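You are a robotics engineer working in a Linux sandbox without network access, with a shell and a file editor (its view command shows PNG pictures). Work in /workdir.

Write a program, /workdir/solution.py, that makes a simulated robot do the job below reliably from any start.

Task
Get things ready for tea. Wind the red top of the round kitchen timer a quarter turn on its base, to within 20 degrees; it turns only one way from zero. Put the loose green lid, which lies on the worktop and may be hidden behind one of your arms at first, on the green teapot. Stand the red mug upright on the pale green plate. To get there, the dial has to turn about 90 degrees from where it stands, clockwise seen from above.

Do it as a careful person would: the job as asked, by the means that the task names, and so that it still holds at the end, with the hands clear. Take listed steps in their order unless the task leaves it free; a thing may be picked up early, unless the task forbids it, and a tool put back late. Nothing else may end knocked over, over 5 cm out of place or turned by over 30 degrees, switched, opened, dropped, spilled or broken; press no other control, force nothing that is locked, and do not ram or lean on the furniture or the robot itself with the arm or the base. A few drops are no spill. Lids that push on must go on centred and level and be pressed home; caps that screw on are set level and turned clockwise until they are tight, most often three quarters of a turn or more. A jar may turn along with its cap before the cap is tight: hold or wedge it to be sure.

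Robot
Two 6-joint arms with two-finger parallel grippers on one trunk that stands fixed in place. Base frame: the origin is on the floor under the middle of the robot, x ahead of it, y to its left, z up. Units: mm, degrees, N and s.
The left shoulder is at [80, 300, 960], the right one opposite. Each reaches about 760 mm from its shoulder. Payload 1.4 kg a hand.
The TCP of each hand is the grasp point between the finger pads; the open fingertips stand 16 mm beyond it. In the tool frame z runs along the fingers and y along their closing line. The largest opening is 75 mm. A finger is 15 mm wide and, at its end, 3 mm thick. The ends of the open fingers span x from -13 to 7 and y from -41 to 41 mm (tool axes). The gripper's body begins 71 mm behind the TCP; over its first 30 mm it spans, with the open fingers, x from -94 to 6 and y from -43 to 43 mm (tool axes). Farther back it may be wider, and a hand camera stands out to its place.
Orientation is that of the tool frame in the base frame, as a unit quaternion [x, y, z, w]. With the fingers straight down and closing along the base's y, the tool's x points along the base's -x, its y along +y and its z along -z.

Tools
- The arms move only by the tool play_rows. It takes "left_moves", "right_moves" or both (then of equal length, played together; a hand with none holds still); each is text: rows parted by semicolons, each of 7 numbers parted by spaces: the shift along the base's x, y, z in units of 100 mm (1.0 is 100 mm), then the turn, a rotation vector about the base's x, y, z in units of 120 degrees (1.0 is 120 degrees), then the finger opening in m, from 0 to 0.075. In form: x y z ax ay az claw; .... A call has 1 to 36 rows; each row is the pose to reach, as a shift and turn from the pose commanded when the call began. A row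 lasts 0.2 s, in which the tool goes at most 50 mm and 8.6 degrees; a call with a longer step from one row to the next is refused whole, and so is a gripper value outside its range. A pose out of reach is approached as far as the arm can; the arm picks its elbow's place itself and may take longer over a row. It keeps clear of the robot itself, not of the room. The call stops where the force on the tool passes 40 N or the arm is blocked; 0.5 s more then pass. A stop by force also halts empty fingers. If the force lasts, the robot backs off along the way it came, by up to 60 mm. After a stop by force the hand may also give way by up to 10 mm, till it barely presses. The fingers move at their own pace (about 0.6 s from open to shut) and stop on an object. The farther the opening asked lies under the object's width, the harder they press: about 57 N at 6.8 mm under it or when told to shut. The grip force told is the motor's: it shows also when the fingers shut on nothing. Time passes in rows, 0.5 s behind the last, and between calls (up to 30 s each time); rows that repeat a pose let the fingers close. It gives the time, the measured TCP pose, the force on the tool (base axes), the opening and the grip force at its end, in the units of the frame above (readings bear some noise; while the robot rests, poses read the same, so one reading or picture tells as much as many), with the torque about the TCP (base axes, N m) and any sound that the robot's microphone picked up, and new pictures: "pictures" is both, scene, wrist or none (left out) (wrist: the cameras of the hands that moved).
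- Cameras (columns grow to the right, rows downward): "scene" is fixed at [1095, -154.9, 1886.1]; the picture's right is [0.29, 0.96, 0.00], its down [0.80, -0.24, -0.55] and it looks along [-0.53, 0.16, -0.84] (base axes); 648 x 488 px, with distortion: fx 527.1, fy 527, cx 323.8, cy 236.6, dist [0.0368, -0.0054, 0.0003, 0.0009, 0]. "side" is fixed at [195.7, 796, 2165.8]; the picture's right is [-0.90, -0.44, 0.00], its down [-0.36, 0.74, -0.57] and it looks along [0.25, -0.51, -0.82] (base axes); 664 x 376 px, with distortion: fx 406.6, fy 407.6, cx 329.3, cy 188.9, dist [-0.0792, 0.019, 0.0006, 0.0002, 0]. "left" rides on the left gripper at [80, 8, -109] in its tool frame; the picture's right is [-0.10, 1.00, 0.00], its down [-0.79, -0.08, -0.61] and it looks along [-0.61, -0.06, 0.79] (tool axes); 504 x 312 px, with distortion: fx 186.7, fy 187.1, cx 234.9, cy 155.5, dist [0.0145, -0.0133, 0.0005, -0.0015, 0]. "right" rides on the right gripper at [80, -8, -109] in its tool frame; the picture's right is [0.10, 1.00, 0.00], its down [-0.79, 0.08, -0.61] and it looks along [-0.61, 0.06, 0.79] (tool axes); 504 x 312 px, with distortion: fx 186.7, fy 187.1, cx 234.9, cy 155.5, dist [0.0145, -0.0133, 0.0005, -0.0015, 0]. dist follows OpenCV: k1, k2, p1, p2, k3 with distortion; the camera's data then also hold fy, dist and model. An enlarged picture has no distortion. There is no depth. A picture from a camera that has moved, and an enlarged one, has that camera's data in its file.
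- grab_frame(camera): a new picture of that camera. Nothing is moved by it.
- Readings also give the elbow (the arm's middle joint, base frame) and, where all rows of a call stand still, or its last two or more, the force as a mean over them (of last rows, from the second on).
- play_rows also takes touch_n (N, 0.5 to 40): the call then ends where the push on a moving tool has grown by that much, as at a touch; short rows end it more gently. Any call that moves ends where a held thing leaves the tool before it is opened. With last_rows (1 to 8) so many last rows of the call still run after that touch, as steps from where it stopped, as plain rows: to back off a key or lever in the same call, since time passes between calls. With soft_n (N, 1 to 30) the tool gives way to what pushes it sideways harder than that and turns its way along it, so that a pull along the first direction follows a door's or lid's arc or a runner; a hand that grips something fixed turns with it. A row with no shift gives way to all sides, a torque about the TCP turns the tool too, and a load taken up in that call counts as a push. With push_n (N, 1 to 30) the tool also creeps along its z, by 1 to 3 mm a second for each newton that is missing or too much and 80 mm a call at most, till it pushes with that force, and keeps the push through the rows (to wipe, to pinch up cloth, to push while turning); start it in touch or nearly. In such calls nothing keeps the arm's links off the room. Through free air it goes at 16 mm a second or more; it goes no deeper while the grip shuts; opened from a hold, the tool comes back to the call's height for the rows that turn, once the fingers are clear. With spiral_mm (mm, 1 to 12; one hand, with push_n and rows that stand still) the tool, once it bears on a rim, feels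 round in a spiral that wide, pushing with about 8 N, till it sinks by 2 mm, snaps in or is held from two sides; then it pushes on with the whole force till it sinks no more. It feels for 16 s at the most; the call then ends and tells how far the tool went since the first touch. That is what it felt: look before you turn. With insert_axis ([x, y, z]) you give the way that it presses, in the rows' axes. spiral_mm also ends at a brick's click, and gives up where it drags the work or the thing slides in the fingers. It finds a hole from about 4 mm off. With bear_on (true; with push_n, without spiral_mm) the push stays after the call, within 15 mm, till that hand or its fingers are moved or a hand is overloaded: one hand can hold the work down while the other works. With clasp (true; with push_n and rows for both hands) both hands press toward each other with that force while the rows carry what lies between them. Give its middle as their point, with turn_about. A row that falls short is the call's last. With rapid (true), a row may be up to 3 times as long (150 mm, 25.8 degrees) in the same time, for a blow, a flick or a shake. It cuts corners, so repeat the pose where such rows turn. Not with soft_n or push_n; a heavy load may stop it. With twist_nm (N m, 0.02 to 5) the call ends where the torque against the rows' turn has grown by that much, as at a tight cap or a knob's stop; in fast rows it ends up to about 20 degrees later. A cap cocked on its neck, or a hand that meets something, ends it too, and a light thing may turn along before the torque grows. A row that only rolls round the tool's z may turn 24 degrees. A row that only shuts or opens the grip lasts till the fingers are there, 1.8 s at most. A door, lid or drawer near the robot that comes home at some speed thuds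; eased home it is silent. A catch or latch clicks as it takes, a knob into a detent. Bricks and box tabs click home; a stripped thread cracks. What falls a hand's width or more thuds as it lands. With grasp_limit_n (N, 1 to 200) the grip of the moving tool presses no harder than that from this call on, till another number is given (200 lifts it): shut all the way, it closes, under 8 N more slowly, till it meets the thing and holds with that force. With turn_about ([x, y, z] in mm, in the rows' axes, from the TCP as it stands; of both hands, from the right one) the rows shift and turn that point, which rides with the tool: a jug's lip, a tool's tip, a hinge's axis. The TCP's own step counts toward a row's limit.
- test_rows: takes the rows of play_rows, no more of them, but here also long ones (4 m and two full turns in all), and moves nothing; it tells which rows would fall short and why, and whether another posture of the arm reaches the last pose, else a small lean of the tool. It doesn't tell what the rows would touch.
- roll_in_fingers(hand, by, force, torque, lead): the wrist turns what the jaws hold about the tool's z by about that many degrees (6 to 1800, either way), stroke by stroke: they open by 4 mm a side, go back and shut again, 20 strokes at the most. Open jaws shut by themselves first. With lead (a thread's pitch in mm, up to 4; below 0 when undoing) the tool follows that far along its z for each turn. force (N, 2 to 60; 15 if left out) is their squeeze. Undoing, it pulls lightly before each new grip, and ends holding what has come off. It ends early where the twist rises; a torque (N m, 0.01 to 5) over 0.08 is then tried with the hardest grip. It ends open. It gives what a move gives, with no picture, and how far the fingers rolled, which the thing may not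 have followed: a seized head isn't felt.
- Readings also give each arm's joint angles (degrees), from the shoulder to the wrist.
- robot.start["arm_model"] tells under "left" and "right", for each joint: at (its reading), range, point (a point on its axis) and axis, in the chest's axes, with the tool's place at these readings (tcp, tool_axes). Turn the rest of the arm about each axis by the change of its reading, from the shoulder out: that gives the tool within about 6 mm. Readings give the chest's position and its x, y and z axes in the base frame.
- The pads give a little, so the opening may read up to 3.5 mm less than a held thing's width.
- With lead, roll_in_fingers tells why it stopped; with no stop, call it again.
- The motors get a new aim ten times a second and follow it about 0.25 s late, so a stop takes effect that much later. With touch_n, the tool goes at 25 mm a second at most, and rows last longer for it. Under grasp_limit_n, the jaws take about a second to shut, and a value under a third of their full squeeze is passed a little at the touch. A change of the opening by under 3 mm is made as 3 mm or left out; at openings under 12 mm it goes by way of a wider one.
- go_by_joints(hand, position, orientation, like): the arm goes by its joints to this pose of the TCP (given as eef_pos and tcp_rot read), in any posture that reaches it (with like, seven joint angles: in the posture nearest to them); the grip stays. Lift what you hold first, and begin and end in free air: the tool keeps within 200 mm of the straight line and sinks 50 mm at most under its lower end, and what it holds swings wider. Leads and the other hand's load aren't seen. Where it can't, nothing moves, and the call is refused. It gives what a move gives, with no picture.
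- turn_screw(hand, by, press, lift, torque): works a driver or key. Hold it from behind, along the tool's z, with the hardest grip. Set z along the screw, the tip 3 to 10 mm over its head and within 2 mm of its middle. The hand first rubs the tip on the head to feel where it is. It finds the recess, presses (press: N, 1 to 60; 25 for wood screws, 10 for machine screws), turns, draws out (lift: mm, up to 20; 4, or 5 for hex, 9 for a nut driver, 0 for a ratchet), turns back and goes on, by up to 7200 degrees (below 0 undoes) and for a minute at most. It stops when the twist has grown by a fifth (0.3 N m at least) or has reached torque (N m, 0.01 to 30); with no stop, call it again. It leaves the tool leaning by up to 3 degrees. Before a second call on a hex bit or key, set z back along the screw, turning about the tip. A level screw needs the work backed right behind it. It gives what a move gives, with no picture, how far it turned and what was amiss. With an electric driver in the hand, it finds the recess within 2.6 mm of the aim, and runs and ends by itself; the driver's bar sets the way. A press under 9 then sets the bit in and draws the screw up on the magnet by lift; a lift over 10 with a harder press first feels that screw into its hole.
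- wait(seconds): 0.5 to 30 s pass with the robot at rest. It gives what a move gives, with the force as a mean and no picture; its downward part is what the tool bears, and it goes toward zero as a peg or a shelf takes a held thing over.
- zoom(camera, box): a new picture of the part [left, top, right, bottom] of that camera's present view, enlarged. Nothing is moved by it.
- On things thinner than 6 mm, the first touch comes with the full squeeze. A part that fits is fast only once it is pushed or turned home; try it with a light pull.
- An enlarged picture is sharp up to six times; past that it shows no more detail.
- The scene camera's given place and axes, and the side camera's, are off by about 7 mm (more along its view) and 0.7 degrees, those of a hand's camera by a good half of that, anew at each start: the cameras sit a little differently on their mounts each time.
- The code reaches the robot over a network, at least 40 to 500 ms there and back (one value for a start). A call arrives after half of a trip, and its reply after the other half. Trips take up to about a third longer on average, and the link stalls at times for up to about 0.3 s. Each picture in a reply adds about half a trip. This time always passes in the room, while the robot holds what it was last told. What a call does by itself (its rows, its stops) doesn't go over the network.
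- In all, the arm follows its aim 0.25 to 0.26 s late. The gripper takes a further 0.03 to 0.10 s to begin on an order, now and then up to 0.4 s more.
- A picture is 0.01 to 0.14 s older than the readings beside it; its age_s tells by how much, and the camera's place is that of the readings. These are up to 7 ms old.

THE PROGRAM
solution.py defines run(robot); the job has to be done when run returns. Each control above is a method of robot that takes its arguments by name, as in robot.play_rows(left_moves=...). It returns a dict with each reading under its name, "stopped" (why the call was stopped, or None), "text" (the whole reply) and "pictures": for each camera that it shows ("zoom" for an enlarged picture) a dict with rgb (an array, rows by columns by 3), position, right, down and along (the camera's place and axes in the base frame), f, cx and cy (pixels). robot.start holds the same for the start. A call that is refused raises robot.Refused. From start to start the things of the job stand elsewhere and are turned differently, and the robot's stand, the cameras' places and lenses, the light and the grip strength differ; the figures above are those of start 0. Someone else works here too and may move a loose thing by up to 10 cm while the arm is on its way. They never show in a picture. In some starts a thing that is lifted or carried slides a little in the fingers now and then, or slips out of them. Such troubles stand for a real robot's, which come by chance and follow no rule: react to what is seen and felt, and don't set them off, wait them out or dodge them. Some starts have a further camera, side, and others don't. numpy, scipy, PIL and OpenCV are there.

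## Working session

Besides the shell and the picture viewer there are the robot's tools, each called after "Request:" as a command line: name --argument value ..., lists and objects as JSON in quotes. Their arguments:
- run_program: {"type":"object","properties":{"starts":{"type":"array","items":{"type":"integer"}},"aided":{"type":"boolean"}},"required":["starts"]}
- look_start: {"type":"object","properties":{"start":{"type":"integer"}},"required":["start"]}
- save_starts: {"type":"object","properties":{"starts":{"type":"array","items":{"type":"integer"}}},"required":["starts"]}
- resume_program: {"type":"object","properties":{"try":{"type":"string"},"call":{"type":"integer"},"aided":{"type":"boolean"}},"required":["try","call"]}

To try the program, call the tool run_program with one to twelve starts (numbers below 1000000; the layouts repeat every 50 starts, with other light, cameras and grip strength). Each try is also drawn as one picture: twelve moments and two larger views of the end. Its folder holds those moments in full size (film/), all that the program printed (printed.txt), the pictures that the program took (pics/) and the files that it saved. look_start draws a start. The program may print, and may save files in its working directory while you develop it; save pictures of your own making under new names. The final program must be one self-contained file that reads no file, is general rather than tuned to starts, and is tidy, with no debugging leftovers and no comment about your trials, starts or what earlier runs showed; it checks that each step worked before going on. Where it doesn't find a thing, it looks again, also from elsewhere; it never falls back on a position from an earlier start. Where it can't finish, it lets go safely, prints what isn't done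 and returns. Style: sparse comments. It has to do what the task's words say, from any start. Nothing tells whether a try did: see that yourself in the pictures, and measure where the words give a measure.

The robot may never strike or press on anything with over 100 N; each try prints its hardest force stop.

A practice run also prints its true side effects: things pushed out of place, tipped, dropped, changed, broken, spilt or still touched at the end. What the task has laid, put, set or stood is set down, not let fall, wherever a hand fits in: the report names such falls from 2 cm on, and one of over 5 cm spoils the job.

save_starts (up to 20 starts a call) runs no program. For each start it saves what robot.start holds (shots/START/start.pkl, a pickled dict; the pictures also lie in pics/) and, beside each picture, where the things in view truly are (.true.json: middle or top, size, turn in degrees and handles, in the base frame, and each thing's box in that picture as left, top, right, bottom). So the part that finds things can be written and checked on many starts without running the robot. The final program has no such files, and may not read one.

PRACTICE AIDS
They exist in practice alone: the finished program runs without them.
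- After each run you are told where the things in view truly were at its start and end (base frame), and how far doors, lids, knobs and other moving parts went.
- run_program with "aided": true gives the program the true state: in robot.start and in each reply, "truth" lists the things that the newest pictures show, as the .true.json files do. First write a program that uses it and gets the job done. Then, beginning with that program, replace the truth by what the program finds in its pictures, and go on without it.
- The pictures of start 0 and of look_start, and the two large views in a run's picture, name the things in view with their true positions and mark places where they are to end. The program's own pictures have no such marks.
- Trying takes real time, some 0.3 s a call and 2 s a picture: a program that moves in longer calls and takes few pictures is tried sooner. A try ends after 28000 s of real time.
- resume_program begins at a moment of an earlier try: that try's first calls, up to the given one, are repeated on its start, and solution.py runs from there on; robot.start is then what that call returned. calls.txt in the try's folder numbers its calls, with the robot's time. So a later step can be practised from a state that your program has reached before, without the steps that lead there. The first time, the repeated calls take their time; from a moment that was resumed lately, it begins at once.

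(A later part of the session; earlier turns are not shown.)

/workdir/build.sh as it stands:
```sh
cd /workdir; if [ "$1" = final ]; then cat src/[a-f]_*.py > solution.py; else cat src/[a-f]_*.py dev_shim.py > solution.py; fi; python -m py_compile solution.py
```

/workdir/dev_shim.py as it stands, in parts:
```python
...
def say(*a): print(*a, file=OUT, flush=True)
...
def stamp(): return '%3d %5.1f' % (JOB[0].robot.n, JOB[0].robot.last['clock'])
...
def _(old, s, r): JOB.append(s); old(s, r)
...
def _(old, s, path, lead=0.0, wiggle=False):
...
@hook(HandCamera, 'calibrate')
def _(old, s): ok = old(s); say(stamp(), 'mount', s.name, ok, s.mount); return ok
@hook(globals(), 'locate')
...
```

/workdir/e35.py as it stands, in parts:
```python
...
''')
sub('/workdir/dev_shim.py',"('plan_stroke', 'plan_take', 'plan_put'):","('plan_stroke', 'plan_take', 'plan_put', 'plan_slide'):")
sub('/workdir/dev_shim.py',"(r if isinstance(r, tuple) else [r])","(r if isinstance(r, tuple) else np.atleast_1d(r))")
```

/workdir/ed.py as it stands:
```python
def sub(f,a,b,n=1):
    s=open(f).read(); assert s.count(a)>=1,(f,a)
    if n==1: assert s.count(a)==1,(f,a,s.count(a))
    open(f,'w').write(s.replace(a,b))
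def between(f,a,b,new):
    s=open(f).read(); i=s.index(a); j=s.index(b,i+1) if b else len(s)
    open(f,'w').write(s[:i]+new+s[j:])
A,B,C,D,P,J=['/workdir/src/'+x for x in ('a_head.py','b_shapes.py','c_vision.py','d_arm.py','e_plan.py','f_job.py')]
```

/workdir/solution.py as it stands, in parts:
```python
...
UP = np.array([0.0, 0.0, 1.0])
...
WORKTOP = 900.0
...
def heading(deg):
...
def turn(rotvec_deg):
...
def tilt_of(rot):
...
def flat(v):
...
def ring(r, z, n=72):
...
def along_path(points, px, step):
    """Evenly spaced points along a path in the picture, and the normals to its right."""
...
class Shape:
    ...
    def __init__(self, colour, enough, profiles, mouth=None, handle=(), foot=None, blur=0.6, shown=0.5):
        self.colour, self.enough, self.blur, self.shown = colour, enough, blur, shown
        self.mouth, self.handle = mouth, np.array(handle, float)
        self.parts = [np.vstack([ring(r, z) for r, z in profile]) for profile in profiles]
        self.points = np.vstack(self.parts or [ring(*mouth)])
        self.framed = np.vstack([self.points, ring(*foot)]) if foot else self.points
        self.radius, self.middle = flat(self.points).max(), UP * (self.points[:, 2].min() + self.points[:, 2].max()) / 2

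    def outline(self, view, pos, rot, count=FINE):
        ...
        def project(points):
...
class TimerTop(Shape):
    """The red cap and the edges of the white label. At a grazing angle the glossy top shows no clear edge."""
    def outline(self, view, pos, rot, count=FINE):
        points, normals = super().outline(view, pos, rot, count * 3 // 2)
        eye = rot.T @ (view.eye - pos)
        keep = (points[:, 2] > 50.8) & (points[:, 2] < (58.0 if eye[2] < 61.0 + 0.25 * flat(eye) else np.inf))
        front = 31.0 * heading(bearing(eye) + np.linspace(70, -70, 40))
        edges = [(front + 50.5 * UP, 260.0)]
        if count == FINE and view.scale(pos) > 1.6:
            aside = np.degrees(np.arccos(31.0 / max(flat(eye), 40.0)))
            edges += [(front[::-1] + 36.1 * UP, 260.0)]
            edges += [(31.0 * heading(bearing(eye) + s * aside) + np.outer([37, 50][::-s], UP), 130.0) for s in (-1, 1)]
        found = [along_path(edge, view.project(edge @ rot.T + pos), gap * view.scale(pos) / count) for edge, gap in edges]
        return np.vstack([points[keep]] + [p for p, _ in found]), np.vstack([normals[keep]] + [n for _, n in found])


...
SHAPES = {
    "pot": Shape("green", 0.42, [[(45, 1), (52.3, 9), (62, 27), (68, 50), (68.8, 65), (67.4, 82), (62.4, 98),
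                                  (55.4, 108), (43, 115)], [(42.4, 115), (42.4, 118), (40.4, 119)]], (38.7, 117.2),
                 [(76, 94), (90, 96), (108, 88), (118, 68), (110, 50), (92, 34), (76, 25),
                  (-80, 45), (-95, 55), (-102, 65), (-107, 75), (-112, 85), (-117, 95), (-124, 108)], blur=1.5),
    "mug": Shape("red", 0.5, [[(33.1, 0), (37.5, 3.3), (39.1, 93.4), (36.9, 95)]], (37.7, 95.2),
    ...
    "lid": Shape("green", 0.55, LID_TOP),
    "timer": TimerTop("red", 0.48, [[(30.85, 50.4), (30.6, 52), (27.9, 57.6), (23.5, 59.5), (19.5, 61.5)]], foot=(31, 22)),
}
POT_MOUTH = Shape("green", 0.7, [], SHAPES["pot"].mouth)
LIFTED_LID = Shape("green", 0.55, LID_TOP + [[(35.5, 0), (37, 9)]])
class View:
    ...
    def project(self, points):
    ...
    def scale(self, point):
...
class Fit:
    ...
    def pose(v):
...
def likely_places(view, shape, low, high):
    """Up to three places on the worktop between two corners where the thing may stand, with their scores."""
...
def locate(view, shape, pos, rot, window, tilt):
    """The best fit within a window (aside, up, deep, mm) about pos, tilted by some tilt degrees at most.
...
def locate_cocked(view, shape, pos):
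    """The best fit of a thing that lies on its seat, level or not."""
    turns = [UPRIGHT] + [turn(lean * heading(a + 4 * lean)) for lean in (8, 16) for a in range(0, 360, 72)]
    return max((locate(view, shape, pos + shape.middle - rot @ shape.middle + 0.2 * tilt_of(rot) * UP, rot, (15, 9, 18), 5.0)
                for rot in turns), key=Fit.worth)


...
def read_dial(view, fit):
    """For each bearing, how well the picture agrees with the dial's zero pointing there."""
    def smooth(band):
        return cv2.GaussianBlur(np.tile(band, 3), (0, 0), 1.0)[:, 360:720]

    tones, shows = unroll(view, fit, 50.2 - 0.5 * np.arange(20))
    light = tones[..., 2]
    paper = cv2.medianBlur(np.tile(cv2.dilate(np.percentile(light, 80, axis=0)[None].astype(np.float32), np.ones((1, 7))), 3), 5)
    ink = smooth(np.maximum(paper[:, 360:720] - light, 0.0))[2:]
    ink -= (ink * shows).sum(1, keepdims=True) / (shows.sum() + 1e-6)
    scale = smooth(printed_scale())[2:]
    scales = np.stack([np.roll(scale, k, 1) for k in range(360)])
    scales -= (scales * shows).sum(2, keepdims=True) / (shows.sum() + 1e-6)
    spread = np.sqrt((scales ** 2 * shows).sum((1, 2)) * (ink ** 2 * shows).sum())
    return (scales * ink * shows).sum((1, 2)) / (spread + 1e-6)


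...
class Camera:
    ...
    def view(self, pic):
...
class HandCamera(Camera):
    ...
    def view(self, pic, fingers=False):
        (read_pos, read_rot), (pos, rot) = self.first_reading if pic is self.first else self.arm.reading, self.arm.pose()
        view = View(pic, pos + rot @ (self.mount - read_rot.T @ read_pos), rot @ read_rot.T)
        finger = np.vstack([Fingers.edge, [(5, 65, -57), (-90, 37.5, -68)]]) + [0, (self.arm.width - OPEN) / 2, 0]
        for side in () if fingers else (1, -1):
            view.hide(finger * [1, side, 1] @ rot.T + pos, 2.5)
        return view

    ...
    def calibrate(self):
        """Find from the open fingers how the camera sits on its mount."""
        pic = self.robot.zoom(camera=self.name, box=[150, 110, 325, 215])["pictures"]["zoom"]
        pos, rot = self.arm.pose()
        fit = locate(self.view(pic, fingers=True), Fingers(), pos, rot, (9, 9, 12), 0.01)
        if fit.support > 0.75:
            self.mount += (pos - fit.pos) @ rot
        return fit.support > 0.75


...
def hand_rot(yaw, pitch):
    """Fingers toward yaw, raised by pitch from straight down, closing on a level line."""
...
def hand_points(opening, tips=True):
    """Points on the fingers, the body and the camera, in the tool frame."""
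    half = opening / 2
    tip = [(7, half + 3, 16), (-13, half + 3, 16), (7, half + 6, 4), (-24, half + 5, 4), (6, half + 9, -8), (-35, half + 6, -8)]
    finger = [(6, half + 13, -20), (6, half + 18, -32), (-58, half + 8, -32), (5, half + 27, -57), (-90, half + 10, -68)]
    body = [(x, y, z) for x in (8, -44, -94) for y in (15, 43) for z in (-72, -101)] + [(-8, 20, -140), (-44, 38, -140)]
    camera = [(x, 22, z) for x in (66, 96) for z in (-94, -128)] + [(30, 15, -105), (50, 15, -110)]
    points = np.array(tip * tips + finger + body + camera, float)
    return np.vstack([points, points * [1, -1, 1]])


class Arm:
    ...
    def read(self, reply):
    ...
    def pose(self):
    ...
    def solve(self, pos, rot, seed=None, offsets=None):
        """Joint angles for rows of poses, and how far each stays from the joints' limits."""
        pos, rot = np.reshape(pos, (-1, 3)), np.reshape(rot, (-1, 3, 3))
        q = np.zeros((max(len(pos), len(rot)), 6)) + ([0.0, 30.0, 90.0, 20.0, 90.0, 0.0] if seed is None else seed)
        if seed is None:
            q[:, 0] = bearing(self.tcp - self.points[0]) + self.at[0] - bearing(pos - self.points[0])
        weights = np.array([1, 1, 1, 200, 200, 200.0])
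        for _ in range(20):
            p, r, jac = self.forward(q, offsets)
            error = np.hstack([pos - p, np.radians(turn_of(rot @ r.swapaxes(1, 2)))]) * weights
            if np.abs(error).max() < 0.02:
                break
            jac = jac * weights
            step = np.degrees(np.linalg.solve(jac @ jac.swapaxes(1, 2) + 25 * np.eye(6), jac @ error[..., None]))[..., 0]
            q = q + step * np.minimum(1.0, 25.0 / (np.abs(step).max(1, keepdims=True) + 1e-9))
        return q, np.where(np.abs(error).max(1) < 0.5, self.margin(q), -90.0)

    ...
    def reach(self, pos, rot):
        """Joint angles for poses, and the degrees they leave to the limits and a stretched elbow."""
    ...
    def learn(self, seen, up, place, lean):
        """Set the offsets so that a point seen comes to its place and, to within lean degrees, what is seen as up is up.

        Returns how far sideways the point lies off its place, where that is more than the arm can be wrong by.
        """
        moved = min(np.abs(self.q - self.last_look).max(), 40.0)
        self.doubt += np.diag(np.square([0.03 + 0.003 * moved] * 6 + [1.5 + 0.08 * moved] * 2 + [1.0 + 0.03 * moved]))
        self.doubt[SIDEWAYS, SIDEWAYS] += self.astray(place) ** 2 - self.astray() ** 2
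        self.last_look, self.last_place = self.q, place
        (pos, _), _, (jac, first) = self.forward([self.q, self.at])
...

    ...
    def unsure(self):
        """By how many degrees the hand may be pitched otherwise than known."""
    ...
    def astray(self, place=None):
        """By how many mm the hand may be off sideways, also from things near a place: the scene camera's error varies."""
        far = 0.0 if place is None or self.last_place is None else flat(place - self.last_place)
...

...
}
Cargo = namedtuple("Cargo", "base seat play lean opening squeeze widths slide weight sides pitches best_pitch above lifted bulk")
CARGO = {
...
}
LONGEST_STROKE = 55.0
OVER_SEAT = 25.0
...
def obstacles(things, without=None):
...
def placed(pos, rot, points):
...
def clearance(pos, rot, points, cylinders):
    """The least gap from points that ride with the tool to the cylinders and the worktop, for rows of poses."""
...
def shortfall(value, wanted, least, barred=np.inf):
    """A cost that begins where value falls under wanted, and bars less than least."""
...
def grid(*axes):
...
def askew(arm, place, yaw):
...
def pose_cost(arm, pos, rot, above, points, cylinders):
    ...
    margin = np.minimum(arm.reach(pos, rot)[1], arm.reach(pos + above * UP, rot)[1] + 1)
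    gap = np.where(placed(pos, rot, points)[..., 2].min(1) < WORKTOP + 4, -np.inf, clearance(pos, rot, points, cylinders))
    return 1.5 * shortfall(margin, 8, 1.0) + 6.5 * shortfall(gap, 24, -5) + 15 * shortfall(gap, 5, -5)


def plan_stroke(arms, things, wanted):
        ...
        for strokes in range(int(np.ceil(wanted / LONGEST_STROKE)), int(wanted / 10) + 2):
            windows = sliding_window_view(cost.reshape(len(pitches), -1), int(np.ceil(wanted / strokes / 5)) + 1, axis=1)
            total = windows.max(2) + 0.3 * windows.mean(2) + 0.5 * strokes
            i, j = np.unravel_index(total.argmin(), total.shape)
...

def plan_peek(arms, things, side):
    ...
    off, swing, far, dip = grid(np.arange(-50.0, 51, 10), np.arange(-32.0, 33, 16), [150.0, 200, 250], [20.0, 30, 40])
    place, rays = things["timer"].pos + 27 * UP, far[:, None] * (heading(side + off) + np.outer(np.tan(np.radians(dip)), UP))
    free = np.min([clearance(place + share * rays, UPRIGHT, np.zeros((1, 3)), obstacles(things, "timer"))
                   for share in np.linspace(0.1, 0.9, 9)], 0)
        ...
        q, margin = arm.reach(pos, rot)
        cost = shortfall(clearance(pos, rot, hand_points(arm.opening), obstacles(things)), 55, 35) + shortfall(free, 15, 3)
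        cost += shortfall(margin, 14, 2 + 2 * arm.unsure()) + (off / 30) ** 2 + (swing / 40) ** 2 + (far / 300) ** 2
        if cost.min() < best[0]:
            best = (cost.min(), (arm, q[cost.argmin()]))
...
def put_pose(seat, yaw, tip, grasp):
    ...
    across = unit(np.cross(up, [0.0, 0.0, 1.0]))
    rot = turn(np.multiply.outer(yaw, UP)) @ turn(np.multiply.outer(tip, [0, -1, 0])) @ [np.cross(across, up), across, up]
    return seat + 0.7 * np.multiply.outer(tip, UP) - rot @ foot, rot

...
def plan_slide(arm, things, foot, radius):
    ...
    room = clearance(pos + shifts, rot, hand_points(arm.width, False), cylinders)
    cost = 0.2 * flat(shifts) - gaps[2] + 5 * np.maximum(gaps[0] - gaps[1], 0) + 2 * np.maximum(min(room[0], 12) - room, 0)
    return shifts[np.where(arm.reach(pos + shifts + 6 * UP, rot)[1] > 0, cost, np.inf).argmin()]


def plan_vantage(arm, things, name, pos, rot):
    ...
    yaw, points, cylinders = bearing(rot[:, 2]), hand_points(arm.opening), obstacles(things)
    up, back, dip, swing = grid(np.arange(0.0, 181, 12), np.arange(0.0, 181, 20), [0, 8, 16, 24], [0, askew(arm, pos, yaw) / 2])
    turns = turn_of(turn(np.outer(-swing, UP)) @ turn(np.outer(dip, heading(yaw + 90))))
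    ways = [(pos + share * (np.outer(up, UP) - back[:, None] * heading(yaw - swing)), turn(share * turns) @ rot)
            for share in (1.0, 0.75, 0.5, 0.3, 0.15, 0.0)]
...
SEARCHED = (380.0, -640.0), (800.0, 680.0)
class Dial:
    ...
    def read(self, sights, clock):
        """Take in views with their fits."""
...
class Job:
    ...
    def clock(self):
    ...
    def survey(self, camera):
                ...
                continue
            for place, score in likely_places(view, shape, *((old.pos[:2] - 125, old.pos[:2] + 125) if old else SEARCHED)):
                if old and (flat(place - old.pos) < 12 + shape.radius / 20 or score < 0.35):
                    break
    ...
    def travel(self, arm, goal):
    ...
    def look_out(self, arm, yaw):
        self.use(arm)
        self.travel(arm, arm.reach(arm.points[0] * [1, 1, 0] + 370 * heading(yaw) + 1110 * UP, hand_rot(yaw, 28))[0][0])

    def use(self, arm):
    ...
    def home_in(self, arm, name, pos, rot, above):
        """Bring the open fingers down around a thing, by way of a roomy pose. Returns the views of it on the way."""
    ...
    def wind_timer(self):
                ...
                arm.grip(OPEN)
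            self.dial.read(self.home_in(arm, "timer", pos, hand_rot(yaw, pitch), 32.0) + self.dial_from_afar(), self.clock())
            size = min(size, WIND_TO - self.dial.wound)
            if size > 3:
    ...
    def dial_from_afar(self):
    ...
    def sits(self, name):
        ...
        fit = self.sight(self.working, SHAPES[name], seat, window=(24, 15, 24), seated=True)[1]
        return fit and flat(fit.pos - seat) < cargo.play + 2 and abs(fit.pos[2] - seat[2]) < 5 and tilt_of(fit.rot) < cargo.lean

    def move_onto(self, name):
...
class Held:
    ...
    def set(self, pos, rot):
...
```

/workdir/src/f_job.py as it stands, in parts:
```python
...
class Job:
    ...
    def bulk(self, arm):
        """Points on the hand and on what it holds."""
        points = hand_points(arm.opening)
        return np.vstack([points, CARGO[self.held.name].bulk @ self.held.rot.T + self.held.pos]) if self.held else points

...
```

```bash
cd /workdir && mkdir -p old/src7 && cp src/*.py old/src7/ && cat > t60.py <<'EOF'
from ed import *
sub(B,'''        self.radius, self.middle = flat(self.points).max(), UP * (self.points[:, 2].min() + self.points[:, 2].max()) / 2
''','''        self.radius, self.middle = flat(self.points).max(), UP * (self.points[:, 2].min() + self.points[:, 2].max()) / 2
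''')
sub(B,'''        found = [along_path(edge, view.project(edge @ rot.T + pos), gap * view.scale(pos) / count) for edge, gap in edges]
''','''        step = view.scale(pos) / count
        found = [along_path(line, view.project(line @ rot.T + pos), gap * step) for line, gap in lines]
''')
sub(B,'edges = [(front + 50.5 * UP, 260.0)]','lines = [(front + 50.5 * UP, 260.0)]')
sub(B,'edges += [(front[::-1]','lines += [(front[::-1]')
sub(B,'edges += [(31.0 *','lines += [(31.0 *')
sub(B,'''    "timer": TimerTop("red", 0.48, [[(30.85, 50.4), (30.6, 52), (27.9, 57.6), (23.5, 59.5), (19.5, 61.5)]], foot=(31, 22)),
''','''    "timer": TimerTop("red", 0.48, [[(30.85, 50.4), (30.6, 52), (27.9, 57.6), (23.5, 59.5), (19.5, 61.5)]],
                      foot=(31, 22)),
''')
sub(C,'''    return max((locate(view, shape, pos + shape.middle - rot @ shape.middle + 0.2 * tilt_of(rot) * UP, rot, (15, 9, 18), 5.0)
                for rot in turns), key=Fit.worth)
''','''    poses = [(pos + shape.middle - rot @ shape.middle + 0.2 * tilt_of(rot) * UP, rot) for rot in turns]
    return max((locate(view, shape, *pose, (15, 9, 18), 5.0) for pose in poses), key=Fit.worth)
''')
sub(C,'''    paper = cv2.medianBlur(np.tile(cv2.dilate(np.percentile(light, 80, axis=0)[None].astype(np.float32), np.ones((1, 7))), 3), 5)
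''','''    paper = cv2.dilate(np.percentile(light, 80, axis=0)[None].astype(np.float32), np.ones((1, 7)))
    paper = cv2.medianBlur(np.tile(paper, 3), 5)
''')
sub(C,'''        (read_pos, read_rot), (pos, rot) = self.first_reading if pic is self.first else self.arm.reading, self.arm.pose()
''','''        read_pos, read_rot = self.first_reading if pic is self.first else self.arm.reading
        pos, rot = self.arm.pose()
''')
sub(C,'''        return fit.support > 0.75
''','')
sub(D,'''    tip = [(7, half + 3, 16), (-13, half + 3, 16), (7, half + 6, 4), (-24, half + 5, 4), (6, half + 9, -8), (-35, half + 6, -8)]
    finger = [(6, half + 13, -20), (6, half + 18, -32), (-58, half + 8, -32), (5, half + 27, -57), (-90, half + 10, -68)]
''','''    tip = [(7, 3, 16), (-13, 3, 16), (7, 6, 4), (-24, 5, 4), (6, 9, -8), (-35, 6, -8)]
    finger = [(6, 13, -20), (6, 18, -32), (-58, 8, -32), (5, 27, -57), (-90, 10, -68)]
''')
sub(D,'''    half = opening / 2
''','')
sub(D,'''    points = np.array(tip * tips + finger + body + camera, float)
''','''    points = np.vstack([np.add(tip * tips + finger, [0, opening / 2, 0]), body, camera])
''')
sub(D,'''            step = np.degrees(np.linalg.solve(jac @ jac.swapaxes(1, 2) + 25 * np.eye(6), jac @ error[..., None]))[..., 0]
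''','''            damped = jac @ jac.swapaxes(1, 2) + 25 * np.eye(6)
            step = np.degrees(np.linalg.solve(damped, jac @ error[..., None]))[..., 0]
''')
sub(D,'''"""Set the offsets so that a point seen comes to its place and, to within lean degrees, what is seen as up is up.
''','''"""Set the offsets so that a point seen comes to its place, and the seen up is up to within lean degrees.
''')
sub(D,'''"""By how many mm the hand may be off sideways, also from things near a place: the scene camera's error varies."""''','''"""By how many mm the hand may be off sideways near a place, as the scene camera's error varies."""''')
between(P,'Cargo = namedtuple','LONGEST_STROKE','''Cargo = namedtuple("Cargo", "base seat play lean opening squeeze widths slide weight "
                            "sides pitches best_pitch above lifted bulk")
CARGO = {
    "lid": Cargo(base="pot", seat=109.0, play=5.0, lean=2.8, opening=44.0, squeeze=30, widths=(8, 23), slide=12,
                 weight=0.8, sides=(0,), pitches=np.r_[12:36:4, 36:67:2].astype(float), best_pitch=44, above=32.0,
                 lifted=LIFTED_LID, bulk=ring(43, 0, 12)),
    "mug": Cargo(base="plate", seat=9.0, play=20.0, lean=6.0, opening=44.0, squeeze=45, widths=(1.5, 14), slide=33,
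                 weight=3.0, sides=(1, -1), pitches=np.arange(15.0, 61, 3), best_pitch=28, above=42.0,
                 lifted=SHAPES["mug"], bulk=np.vstack([ring(39, 0, 12), ring(70, 20, 16)])),
}
''')
sub(P,'''    gap = np.where(placed(pos, rot, points)[..., 2].min(1) < WORKTOP + 4, -np.inf, clearance(pos, rot, points, cylinders))
''','''    lowest = placed(pos, rot, points)[..., 2].min(1)
    gap = np.where(lowest < WORKTOP + 4, -np.inf, clearance(pos, rot, points, cylinders))
''')
sub(P,'''            windows = sliding_window_view(cost.reshape(len(pitches), -1), int(np.ceil(wanted / strokes / 5)) + 1, axis=1)
''','''            span = int(np.ceil(wanted / strokes / 5)) + 1
            windows = sliding_window_view(cost.reshape(len(pitches), -1), span, axis=1)
''')
sub(P,'''    place, rays = things["timer"].pos + 27 * UP, far[:, None] * (heading(side + off) + np.outer(np.tan(np.radians(dip)), UP))
''','''    place = things["timer"].pos + 27 * UP
    rays = far[:, None] * (heading(side + off) + np.outer(np.tan(np.radians(dip)), UP))
''')
sub(P,'''        cost = shortfall(clearance(pos, rot, hand_points(arm.opening), obstacles(things)), 55, 35) + shortfall(free, 15, 3)
        cost += shortfall(margin, 14, 2 + 2 * arm.unsure()) + (off / 30) ** 2 + (swing / 40) ** 2 + (far / 300) ** 2
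''','''        room = clearance(pos, rot, hand_points(arm.opening), obstacles(things))
        cost = shortfall(room, 55, 35) + shortfall(free, 15, 3) + shortfall(margin, 14, 2 + 2 * arm.unsure())
        cost += (off / 30) ** 2 + (swing / 40) ** 2 + (far / 300) ** 2
''')
sub(P,'''    rot = turn(np.multiply.outer(yaw, UP)) @ turn(np.multiply.outer(tip, [0, -1, 0])) @ [np.cross(across, up), across, up]
''','''    level = np.array([np.cross(across, up), across, up])
    rot = turn(np.multiply.outer(yaw, UP)) @ turn(np.multiply.outer(tip, [0, -1, 0])) @ level
''')
sub(P,'''    cost = 0.2 * flat(shifts) - gaps[2] + 5 * np.maximum(gaps[0] - gaps[1], 0) + 2 * np.maximum(min(room[0], 12) - room, 0)
''','''    cost = 0.2 * flat(shifts) - gaps[2] + 5 * np.maximum(gaps[0] - gaps[1], 0)
    cost += 2 * np.maximum(min(room[0], 12) - room, 0)
''')
sub(P,'''    up, back, dip, swing = grid(np.arange(0.0, 181, 12), np.arange(0.0, 181, 20), [0, 8, 16, 24], [0, askew(arm, pos, yaw) / 2])
''','''    up, back, dip, swing = grid(np.arange(0.0, 181, 12), np.arange(0.0, 181, 20), [0, 8, 16, 24],
                                [0, askew(arm, pos, yaw) / 2])
''')
sub(J,'''            for place, score in likely_places(view, shape, *((old.pos[:2] - 125, old.pos[:2] + 125) if old else SEARCHED)):
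''','''            corners = (old.pos[:2] - 125, old.pos[:2] + 125) if old else SEARCHED
            for place, score in likely_places(view, shape, *corners):
''')
sub(J,'''        self.travel(arm, arm.reach(arm.points[0] * [1, 1, 0] + 370 * heading(yaw) + 1110 * UP, hand_rot(yaw, 28))[0][0])
''','''        self.travel(arm, arm.reach(arm.points[0] * [1, 1, 0] + 370 * heading(yaw) + 1110 * UP, hand_rot(yaw, 28))[0][0])
''')
sub(J,'''            self.dial.read(self.home_in(arm, "timer", pos, hand_rot(yaw, pitch), 32.0) + self.dial_from_afar(), self.clock())
''','''            sights = self.home_in(arm, "timer", pos, hand_rot(yaw, pitch), 32.0)
            self.dial.read(sights + self.dial_from_afar(), self.clock())
''')
sub(J,'''        return fit and flat(fit.pos - seat) < cargo.play + 2 and abs(fit.pos[2] - seat[2]) < 5 and tilt_of(fit.rot) < cargo.lean
''','''        if not fit or tilt_of(fit.rot) > cargo.lean:
            return False
        return flat(fit.pos - seat) < cargo.play + 2 and abs(fit.pos[2] - seat[2]) < 5
''')
sub('/workdir/dev_shim.py',"def _(old, s): ok = old(s); say(stamp(), 'mount', s.name, ok, s.mount); return ok","def _(old, s): old(s); say(stamp(), 'mount', s.name, s.mount)")
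EOF
python t60.py && sh build.sh final && awk '{ if (length($0) > 120) print FNR": "length($0)": "$0 }' solution.py
cat > unused.py <<'EOF'
import ast,re,sys
src=open('solution.py').read(); t=ast.parse(src)
names=set()
for n in ast.walk(t):
    if isinstance(n,(ast.FunctionDef,ast.ClassDef)): names.add(n.name)
    if isinstance(n,ast.Name) and isinstance(n.ctx,ast.Store): names.add(n.id)
    if isinstance(n,ast.Attribute) and isinstance(n.ctx,ast.Store): names.add(n.attr)
    if isinstance(n,ast.alias): names.add(n.asname or n.name)
loads={n.id for n in ast.walk(t) if isinstance(n,ast.Name) and isinstance(n.ctx,ast.Load)}|{n.attr for n in ast.walk(t) if isinstance(n,ast.Attribute) and isinstance(n.ctx,ast.Load)}
print('unused',sorted(names-loads))
for f in ast.walk(t):
    if isinstance(f,ast.FunctionDef):
        st={n.id for n in ast.walk(f) if isinstance(n,ast.Name) and isinstance(n.ctx,ast.Store)}|{a.arg for a in f.args.args}
        ld={n.id for n in ast.walk(f) if isinstance(n,ast.Name) and isinstance(n.ctx,ast.Load)}
        if st-ld-{'_','self'}: print(f.name,st-ld)
EOF
python unused.py
python - <<'EOF'
import importlib.util,numpy as np
def load(t,n):
    import types; m=types.ModuleType(n); exec(t,m.__dict__); return m
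import glob
o=load(''.join(open(f).read() for f in sorted(glob.glob('/workdir/old/src7/[a-f]_*.py'))),'o'); n=load(open('/workdir/solution.py').read(),'n')
for op in (75,44,3.3):
    for tips in (True,False): print(np.abs(o.hand_points(op,tips)-n.hand_points(op,tips)).max(),end=' ')
EOF
```

```text
1149: 121:         return np.vstack([points, CARGO[self.held.name].bulk @ self.held.rot.T + self.held.pos]) if self.held else points
unused ['_', 'run']
0.0 0.0 0.0 0.0 0.0 0.0 
```

```bash
cd /workdir && python - <<'EOF'
from ed import *
sub(J,'''        return np.vstack([points, CARGO[self.held.name].bulk @ self.held.rot.T + self.held.pos]) if self.held else points
''','''        return np.vstack([points, CARGO[held.name].bulk @ held.rot.T + held.pos]) if held else points
''')
sub(J,'''        points = hand_points(arm.opening)
        return np.vstack([points, CARGO[held''','''        points, held = hand_points(arm.opening), self.held
        return np.vstack([points, CARGO[held''')
EOF
sh build.sh && python unused.py | head -3
```

```text
unused ['_', '__getattr__', 'fresh', 'time']
_ {'old', 's'}
```

Request:
run_program --starts '[100,101,102,103,104,105,106,107,108,109,110,111]' --aided false

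```text
start 100: the program ran to its end; ended at 244 s after 137 calls; force stops 0; side effects: none; picture: runs/037_start100/film.png
truly, at the start (base frame, mm): dial middle [573.0, 76.0, 948.0], turned to 0.0 degrees (shut 0.0, open 355.0); teapot lid middle [663.0, -386.0, 920.0], turned -42.0 degrees; teapot middle [596.0, -163.0, 959.0], turned -17.0 degrees; mug middle [669.0, 229.0, 947.0], turned -91.0 degrees; side plate middle [624.0, 443.0, 910.0], turned -79.0 degrees; kitchen timer middle [573.0, 76.0, 917.0], turned -14.0 degrees; sponge middle [825.0, -207.0, 914.0]
truly, at the end (base frame, mm): dial middle [572.0, 76.0, 948.0], turned to 81.2 degrees (shut 0.0, open 355.0); teapot lid middle [600.0, -164.0, 1029.0], turned -19.0 degrees; teapot middle [596.0, -163.0, 959.0], turned -17.0 degrees; mug middle [628.0, 426.0, 954.0], turned -84.0 degrees; side plate middle [624.0, 443.0, 910.0], turned -79.0 degrees; kitchen timer middle [572.0, 76.0, 917.0], turned -16.0 degrees
truly, parts that move: dial turns from 0 (shut) to 355 (open) degrees: 0 at the start, 0 to 99.9 on the way, 81.2 at the end; spray rocker turns from 12 (shut) to 0 (open) degrees: 0 at the start, 0 to 0 on the way, 0 at the end; spray head slides from 0 (shut) to 150 (open) mm: -0 at the start, -0 to -0 on the way, -0 at the end; tap spout turns from -29 (shut) to 75 (open) degrees: -29.3 at the start, -29.3 to -29.3 on the way, -29.3 at the end; toaster browning dial turns from 0 (shut) to 250 (open) degrees: 100 at the start, 100 to 100 on the way, 100 at the end; toaster cancel button slides from 0 (shut) to 2 (open) mm: -0 at the start, -0 to -0 on the way, -0 at the end
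recover the lid doesn't sit right on the pot

start 101: the program ran to its end; ended at 156 s after 104 calls; force stops 0; side effects: none; picture: runs/037_start101/film.png
truly, at the start (base frame, mm): dial middle [530.0, -64.0, 948.0], turned to 0.0 degrees (shut 0.0, open 355.0); teapot lid middle [565.0, -491.0, 920.0], turned 46.0 degrees; teapot middle [492.0, -256.0, 959.0], turned -137.0 degrees; mug middle [502.0, 68.0, 947.0], turned -33.0 degrees; side plate middle [445.0, 397.0, 910.0], turned 79.0 degrees; kitchen timer middle [530.0, -64.0, 917.0], turned 82.0 degrees; sponge middle [725.0, -284.0, 914.0]
truly, at the end (base frame, mm): dial middle [530.0, -64.0, 948.0], turned to 91.0 degrees (shut 0.0, open 355.0); teapot lid middle [492.0, -258.0, 1029.0], turned 71.0 degrees; teapot middle [492.0, -256.0, 959.0], turned -137.0 degrees; mug middle [463.0, 401.0, 954.0], turned 4.0 degrees; side plate middle [445.0, 397.0, 910.0], turned 79.0 degrees; kitchen timer middle [530.0, -64.0, 917.0], turned 81.0 degrees
truly, parts that move: dial turns from 0 (shut) to 355 (open) degrees: 0 at the start, 0 to 100.7 on the way, 91 at the end; spray rocker turns from 12 (shut) to 0 (open) degrees: 0 at the start, 0 to 0 on the way, 0 at the end; spray head slides from 0 (shut) to 150 (open) mm: -0 at the start, -0 to -0 on the way, -0 at the end; top drawer slides from 0 (shut) to 475 (open) mm: 0 at the start, 0 to 0 on the way, 0 at the end; toaster browning dial turns from 0 (shut) to 250 (open) degrees: 100 at the start, 100 to 100 on the way, 100 at the end

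start 102: the program ran to its end; ended at 241 s after 139 calls; force stops 0; side effects: none; picture: runs/037_start102/film.png
truly, at the start (base frame, mm): dial middle [536.0, 157.0, 948.0], turned to 0.0 degrees (shut 0.0, open 355.0); teapot lid middle [664.0, -357.0, 920.0], turned -98.0 degrees; teapot middle [637.0, -90.0, 959.0], turned 110.0 degrees; mug middle [655.0, 222.0, 947.0], turned 93.0 degrees; side plate middle [580.0, 471.0, 910.0], turned 163.0 degrees; kitchen timer middle [536.0, 157.0, 917.0], turned 28.0 degrees
truly, at the end (base frame, mm): dial middle [535.0, 156.0, 948.0], turned to 80.7 degrees (shut 0.0, open 355.0); teapot lid middle [636.0, -86.0, 1029.0], turned -71.0 degrees; teapot middle [637.0, -90.0, 959.0], turned 110.0 degrees; mug middle [569.0, 483.0, 954.0], turned 136.0 degrees; side plate middle [580.0, 471.0, 910.0], turned 163.0 degrees; kitchen timer middle [535.0, 156.0, 917.0], turned 27.0 degrees
truly, parts that move: dial turns from 0 (shut) to 355 (open) degrees: 0 at the start, 0 to 99 on the way, 80.7 at the end; spray rocker turns from 12 (shut) to 0 (open) degrees: 0 at the start, 0 to 0 on the way, 0 at the end; spray head slides from 0 (shut) to 150 (open) mm: -0 at the start, -0 to -0 on the way, -0 at the end; pause button slides from 3 (shut) to 0 (open) mm: -0 at the start, -0 to -0 on the way, -0 at the end
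recover the mug keeps moving

start 103: the program ran to its end; ended at 211 s after 119 calls; force stops 0; side effects: none; picture: runs/037_start103/film.png
truly, at the start (base frame, mm): dial middle [536.0, -22.0, 948.0], turned to 0.0 degrees (shut 0.0, open 355.0); teapot lid middle [629.0, -451.0, 920.0], turned -88.0 degrees; teapot middle [558.0, -215.0, 959.0], turned -143.0 degrees; mug middle [664.0, 183.0, 947.0], turned -85.0 degrees; side plate middle [589.0, 430.0, 910.0], turned 23.0 degrees; kitchen timer middle [536.0, -22.0, 917.0], turned -119.0 degrees
truly, at the end (base frame, mm): dial middle [536.0, -22.0, 948.0], turned to 85.1 degrees (shut 0.0, open 355.0); teapot lid middle [557.0, -215.0, 1029.0], turned -63.0 degrees; teapot middle [558.0, -215.0, 959.0], turned -143.0 degrees; mug middle [596.0, 417.0, 954.0], turned -66.0 degrees; side plate middle [589.0, 430.0, 910.0], turned 23.0 degrees; kitchen timer middle [536.0, -22.0, 917.0], turned -120.0 degrees
truly, parts that move: dial turns from 0 (shut) to 355 (open) degrees: 0 at the start, 0 to 99.5 on the way, 85.1 at the end; spray rocker turns from 12 (shut) to 0 (open) degrees: 0 at the start, 0 to 0 on the way, 0 at the end; spray head slides from 0 (shut) to 150 (open) mm: -0 at the start, -0 to -0 on the way, -0 at the end; pause button slides from 3 (shut) to 0 (open) mm: -0 at the start, -0 to -0 on the way, -0 at the end; strainer knob slides from 0 (shut) to 4 (open) mm: 0 at the start, 0 to 0 on the way, 0 at the end; toaster browning dial turns from 0 (shut) to 250 (open) degrees: 100 at the start, 100 to 100 on the way, 100 at the end; top drawer slides from 0 (shut) to 475 (open) mm: 0 at the start, 0 to 0 on the way, 0 at the end; toaster cancel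 button slides from 0 (shut) to 2 (open) mm: -0 at the start, -0 to -0 on the way, -0 at the end
recover the mug keeps moving
recover things keep moving
recover the mug keeps moving

start 104: the program ran to its end; ended at 304 s after 156 calls; force stops 0; side effects: none; picture: runs/037_start104/film.png
truly, at the start (base frame, mm): dial middle [665.0, 88.0, 948.0], turned to 0.0 degrees (shut 0.0, open 355.0); teapot lid middle [627.0, -407.0, 920.0], turned 168.0 degrees; teapot middle [589.0, -156.0, 959.0], turned -130.0 degrees; mug middle [517.0, 203.0, 947.0], turned 14.0 degrees; side plate middle [566.0, 460.0, 910.0], turned -41.0 degrees; kitchen timer middle [665.0, 88.0, 917.0], turned 131.0 degrees; sponge middle [825.0, -203.0, 914.0]
truly, at the end (base frame, mm): dial middle [663.0, 91.0, 948.0], turned to 83.1 degrees (shut 0.0, open 355.0); teapot lid middle [589.0, -158.0, 1029.0], turned -166.0 degrees; teapot middle [589.0, -156.0, 959.0], turned -130.0 degrees; mug middle [578.0, 473.0, 954.0], turned 46.0 degrees; side plate middle [566.0, 460.0, 910.0], turned -41.0 degrees
truly, parts that move: dial turns from 0 (shut) to 355 (open) degrees: 0 at the start, 0 to 95.6 on the way, 83.1 at the end; spray rocker turns from 12 (shut) to 0 (open) degrees: 0 at the start, 0 to 0 on the way, 0 at the end; spray head slides from 0 (shut) to 150 (open) mm: -0 at the start, -0 to -0 on the way, -0 at the end; tap spout turns from -29 (shut) to 75 (open) degrees: -29.3 at the start, -29.3 to -29.3 on the way, -29.3 at the end; tap temperature collar turns from 0 (shut) to 80 (open) degrees: 0 at the start, 0 to 0 on the way, 0 at the end; tap lever turns from 0 (shut) to 24 (open) degrees: 0 at the start, 0 to 0 on the way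, 0 at the end; toaster browning dial turns from 0 (shut) to 250 (open) degrees: 100 at the start, 100 to 100 on the way, 100 at the end

start 105: the program ran to its end; ended at 341 s after 186 calls; force stops 0; side effects: none; picture: runs/037_start105/film.png
truly, at the start (base frame, mm): dial middle [567.0, 38.0, 948.0], turned to 0.0 degrees (shut 0.0, open 355.0); teapot lid middle [647.0, -376.0, 920.0], turned 28.0 degrees; teapot middle [569.0, -154.0, 959.0], turned 131.0 degrees; mug middle [572.0, 162.0, 947.0], turned -61.0 degrees; side plate middle [559.0, 393.0, 910.0], turned -102.0 degrees; kitchen timer middle [567.0, 38.0, 917.0], turned -3.0 degrees; sponge middle [825.0, -199.0, 914.0]
truly, at the end (base frame, mm): dial middle [566.0, 33.0, 948.0], turned to 116.1 degrees (shut 0.0, open 355.0); teapot lid middle [594.0, -94.0, 1029.0], turned 60.0 degrees; teapot middle [596.0, -100.0, 959.0], turned 131.0 degrees; mug middle [571.0, 382.0, 954.0], turned -52.0 degrees; side plate middle [559.0, 393.0, 910.0], turned -102.0 degrees; kitchen timer middle [566.0, 33.0, 917.0], turned -7.0 degrees
truly, parts that move: dial turns from 0 (shut) to 355 (open) degrees: 0 at the start, 0 to 131.4 on the way, 116.1 at the end; spray rocker turns from 12 (shut) to 0 (open) degrees: 0 at the start, 0 to 0 on the way, 0 at the end; spray head slides from 0 (shut) to 150 (open) mm: -0 at the start, -0 to -0 on the way, -0 at the end; pause button slides from 3 (shut) to 0 (open) mm: -0 at the start, -0 to -0 on the way, -0 at the end
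recover the left hand has come down on something
forget right

start 106: the program ran to its end; ended at 168 s after 103 calls; force stops 0; side effects: none; picture: runs/037_start106/film.png
truly, at the start (base frame, mm): dial middle [493.0, 153.0, 948.0], turned to 0.0 degrees (shut 0.0, open 355.0); teapot lid middle [645.0, -409.0, 920.0], turned -85.0 degrees; teapot middle [627.0, -169.0, 959.0], turned 74.0 degrees; mug middle [625.0, 160.0, 947.0], turned 20.0 degrees; side plate middle [585.0, 446.0, 910.0], turned -55.0 degrees; kitchen timer middle [493.0, 153.0, 917.0], turned 135.0 degrees
truly, at the end (base frame, mm): dial middle [493.0, 152.0, 948.0], turned to 86.9 degrees (shut 0.0, open 355.0); teapot lid middle [629.0, -165.0, 1029.0], turned -61.0 degrees; teapot middle [627.0, -169.0, 959.0], turned 74.0 degrees; mug middle [597.0, 463.0, 954.0], turned 56.0 degrees; side plate middle [585.0, 446.0, 910.0], turned -55.0 degrees; kitchen timer middle [493.0, 152.0, 917.0], turned 133.0 degrees
truly, parts that move: dial turns from 0 (shut) to 355 (open) degrees: 0 at the start, 0 to 98.6 on the way, 86.9 at the end; spray rocker turns from 12 (shut) to 0 (open) degrees: 0 at the start, 0 to 0 on the way, 0 at the end; spray head slides from 0 (shut) to 150 (open) mm: -0 at the start, -0 to -0 on the way, -0 at the end; pause button slides from 3 (shut) to 0 (open) mm: -0 at the start, -0 to -0 on the way, -0 at the end; strainer knob slides from 0 (shut) to 4 (open) mm: 0 at the start, 0 to 0 on the way, 0 at the end; toaster browning dial turns from 0 (shut) to 250 (open) degrees: 100 at the start, 100 to 100 on the way, 100 at the end
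recover things keep moving

start 107: the program ran to its end; ended at 418 s after 196 calls; force stops 0; side effects: none; picture: runs/037_start107/film.png
truly, at the start (base frame, mm): dial middle [629.0, 95.0, 948.0], turned to 0.0 degrees (shut 0.0, open 355.0); teapot lid middle [655.0, -402.0, 920.0], turned 81.0 degrees; teapot middle [617.0, -184.0, 959.0], turned -18.0 degrees; mug middle [570.0, 200.0, 947.0], turned -178.0 degrees; side plate middle [619.0, 381.0, 910.0], turned 95.0 degrees; kitchen timer middle [629.0, 95.0, 917.0], turned -84.0 degrees
truly, at the end (base frame, mm): dial middle [626.0, 99.0, 948.0], turned to 85.3 degrees (shut 0.0, open 355.0); teapot lid middle [619.0, -185.0, 1029.0], turned 101.0 degrees; teapot middle [617.0, -184.0, 959.0], turned -18.0 degrees; mug middle [606.0, 371.0, 954.0], turned -140.0 degrees; side plate middle [619.0, 381.0, 910.0], turned 95.0 degrees; kitchen timer middle [626.0, 99.0, 917.0], turned -91.0 degrees
truly, parts that move: dial turns from 0 (shut) to 355 (open) degrees: 0 at the start, 0 to 99.5 on the way, 85.3 at the end; spray rocker turns from 12 (shut) to 0 (open) degrees: 0 at the start, 0 to 0 on the way, 0 at the end; spray head slides from 0 (shut) to 150 (open) mm: -0 at the start, -0 to -0 on the way, -0 at the end; toaster browning dial turns from 0 (shut) to 250 (open) degrees: 100 at the start, 100 to 100 on the way, 100 at the end
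recover the timer is hard to reach

start 108: the program ran to its end; ended at 294 s after 135 calls; force stops 0; side effects: none; picture: runs/037_start108/film.png
truly, at the start (base frame, mm): dial middle [645.0, 38.0, 948.0], turned to 0.0 degrees (shut 0.0, open 355.0); teapot lid middle [713.0, -376.0, 920.0], turned -82.0 degrees; teapot middle [672.0, -150.0, 959.0], turned -3.0 degrees; mug middle [580.0, 211.0, 947.0], turned -176.0 degrees; side plate middle [611.0, 501.0, 910.0], turned -110.0 degrees; kitchen timer middle [645.0, 38.0, 917.0], turned -31.0 degrees
truly, at the end (base frame, mm): dial middle [645.0, 37.0, 948.0], turned to 81.5 degrees (shut 0.0, open 355.0); teapot lid middle [674.0, -152.0, 1029.0], turned -61.0 degrees; teapot middle [672.0, -150.0, 959.0], turned -3.0 degrees; mug middle [597.0, 486.0, 954.0], turned -131.0 degrees; side plate middle [611.0, 501.0, 910.0], turned -110.0 degrees
truly, parts that move: dial turns from 0 (shut) to 355 (open) degrees: 0 at the start, 0 to 99.4 on the way, 81.5 at the end; spray rocker turns from 12 (shut) to 0 (open) degrees: 0 at the start, 0 to 0 on the way, 0 at the end; spray head slides from 0 (shut) to 150 (open) mm: -0 at the start, -0 to -0 on the way, -0 at the end; pause button slides from 3 (shut) to 0 (open) mm: -0 at the start, -0 to -0 on the way, -0 at the end; top drawer slides from 0 (shut) to 475 (open) mm: 0 at the start, 0 to 0 on the way, 0 at the end; toaster browning dial turns from 0 (shut) to 250 (open) degrees: 100 at the start, 100 to 100 on the way, 100 at the end
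recover the timer is hard to reach

start 109: the program ran to its end; ended at 199 s after 114 calls; force stops 0; side effects: none; picture: runs/037_start109/film.png
truly, at the start (base frame, mm): dial middle [509.0, 15.0, 948.0], turned to 0.0 degrees (shut 0.0, open 355.0); teapot lid middle [651.0, -421.0, 920.0], turned -79.0 degrees; teapot middle [571.0, -217.0, 959.0], turned -152.0 degrees; mug middle [600.0, 204.0, 947.0], turned 113.0 degrees; side plate middle [595.0, 427.0, 910.0], turned -122.0 degrees; kitchen timer middle [509.0, 15.0, 917.0], turned 173.0 degrees
truly, at the end (base frame, mm): dial middle [509.0, 15.0, 948.0], turned to 86.4 degrees (shut 0.0, open 355.0); teapot lid middle [569.0, -219.0, 1029.0], turned -59.0 degrees; teapot middle [571.0, -217.0, 959.0], turned -152.0 degrees; mug middle [583.0, 440.0, 954.0], turned 133.0 degrees; side plate middle [595.0, 427.0, 910.0], turned -122.0 degrees; kitchen timer middle [509.0, 15.0, 917.0], turned 172.0 degrees
truly, parts that move: dial turns from 0 (shut) to 355 (open) degrees: 0 at the start, 0 to 100.2 on the way, 86.4 at the end; spray rocker turns from 12 (shut) to 0 (open) degrees: 0 at the start, 0 to 0 on the way, 0 at the end; spray head slides from 0 (shut) to 150 (open) mm: -0 at the start, -0 to -0 on the way, -0 at the end; pause button slides from 3 (shut) to 0 (open) mm: -0 at the start, -0 to -0 on the way, -0 at the end; toaster browning dial turns from 0 (shut) to 250 (open) degrees: 100 at the start, 100 to 100 on the way, 100 at the end
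recover the left arm stopped: stopped in row 7 (left hand): the held thing lef

start 110: the program ran to its end; ended at 226 s after 115 calls; force stops 0; side effects: none; picture: runs/037_start110/film.png
truly, at the start (base frame, mm): dial middle [488.0, 24.0, 948.0], turned to 0.0 degrees (shut 0.0, open 355.0); teapot lid middle [659.0, -387.0, 920.0], turned 69.0 degrees; teapot middle [585.0, -176.0, 959.0], turned -90.0 degrees; mug middle [631.0, 202.0, 947.0], turned 32.0 degrees; side plate middle [586.0, 454.0, 910.0], turned -106.0 degrees; kitchen timer middle [488.0, 24.0, 917.0], turned -66.0 degrees
truly, at the end (base frame, mm): dial middle [488.0, 25.0, 948.0], turned to 85.3 degrees (shut 0.0, open 355.0); teapot lid middle [587.0, -178.0, 1029.0], turned 88.0 degrees; teapot middle [585.0, -176.0, 959.0], turned -90.0 degrees; mug middle [594.0, 471.0, 954.0], turned 68.0 degrees; side plate middle [586.0, 454.0, 910.0], turned -106.0 degrees; kitchen timer middle [488.0, 25.0, 917.0], turned -67.0 degrees
truly, parts that move: dial turns from 0 (shut) to 355 (open) degrees: 0 at the start, 0 to 101 on the way, 85.3 at the end; spray rocker turns from 12 (shut) to 0 (open) degrees: 0 at the start, 0 to 0 on the way, 0 at the end; spray head slides from 0 (shut) to 150 (open) mm: -0 at the start, -0 to -0 on the way, -0 at the end; pause button slides from 3 (shut) to 0 (open) mm: -0 at the start, -0 to -0 on the way, -0 at the end; toaster browning dial turns from 0 (shut) to 250 (open) degrees: 100 at the start, 100 to 100 on the way, 100 at the end

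start 111: the program ran to its end; ended at 268 s after 126 calls; force stops 0; side effects: none; picture: runs/037_start111/film.png
truly, at the start (base frame, mm): dial middle [643.0, 5.0, 948.0], turned to 0.0 degrees (shut 0.0, open 355.0); teapot lid middle [631.0, -392.0, 920.0], turned 107.0 degrees; teapot middle [559.0, -186.0, 959.0], turned -178.0 degrees; mug middle [576.0, 220.0, 947.0], turned 45.0 degrees; side plate middle [573.0, 475.0, 910.0], turned -109.0 degrees; kitchen timer middle [643.0, 5.0, 917.0], turned -57.0 degrees
truly, at the end (base frame, mm): dial middle [643.0, 3.0, 948.0], turned to 83.5 degrees (shut 0.0, open 355.0); teapot lid middle [557.0, -185.0, 1029.0], turned 130.0 degrees; teapot middle [559.0, -186.0, 959.0], turned -178.0 degrees; mug middle [579.0, 492.0, 954.0], turned 76.0 degrees; side plate middle [573.0, 475.0, 910.0], turned -109.0 degrees
truly, parts that move: dial turns from 0 (shut) to 355 (open) degrees: 0 at the start, 0 to 96.9 on the way, 83.5 at the end; spray rocker turns from 12 (shut) to 0 (open) degrees: 0 at the start, 0 to 0 on the way, 0 at the end; spray head slides from 0 (shut) to 150 (open) mm: -0 at the start, -0 to -0 on the way, -0 at the end; pause button slides from 3 (shut) to 0 (open) mm: -0 at the start, -0 to -0 on the way, -0 at the end; toaster browning dial turns from 0 (shut) to 250 (open) degrees: 100 at the start, 100 to 100 on the way, 100 at the end
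```

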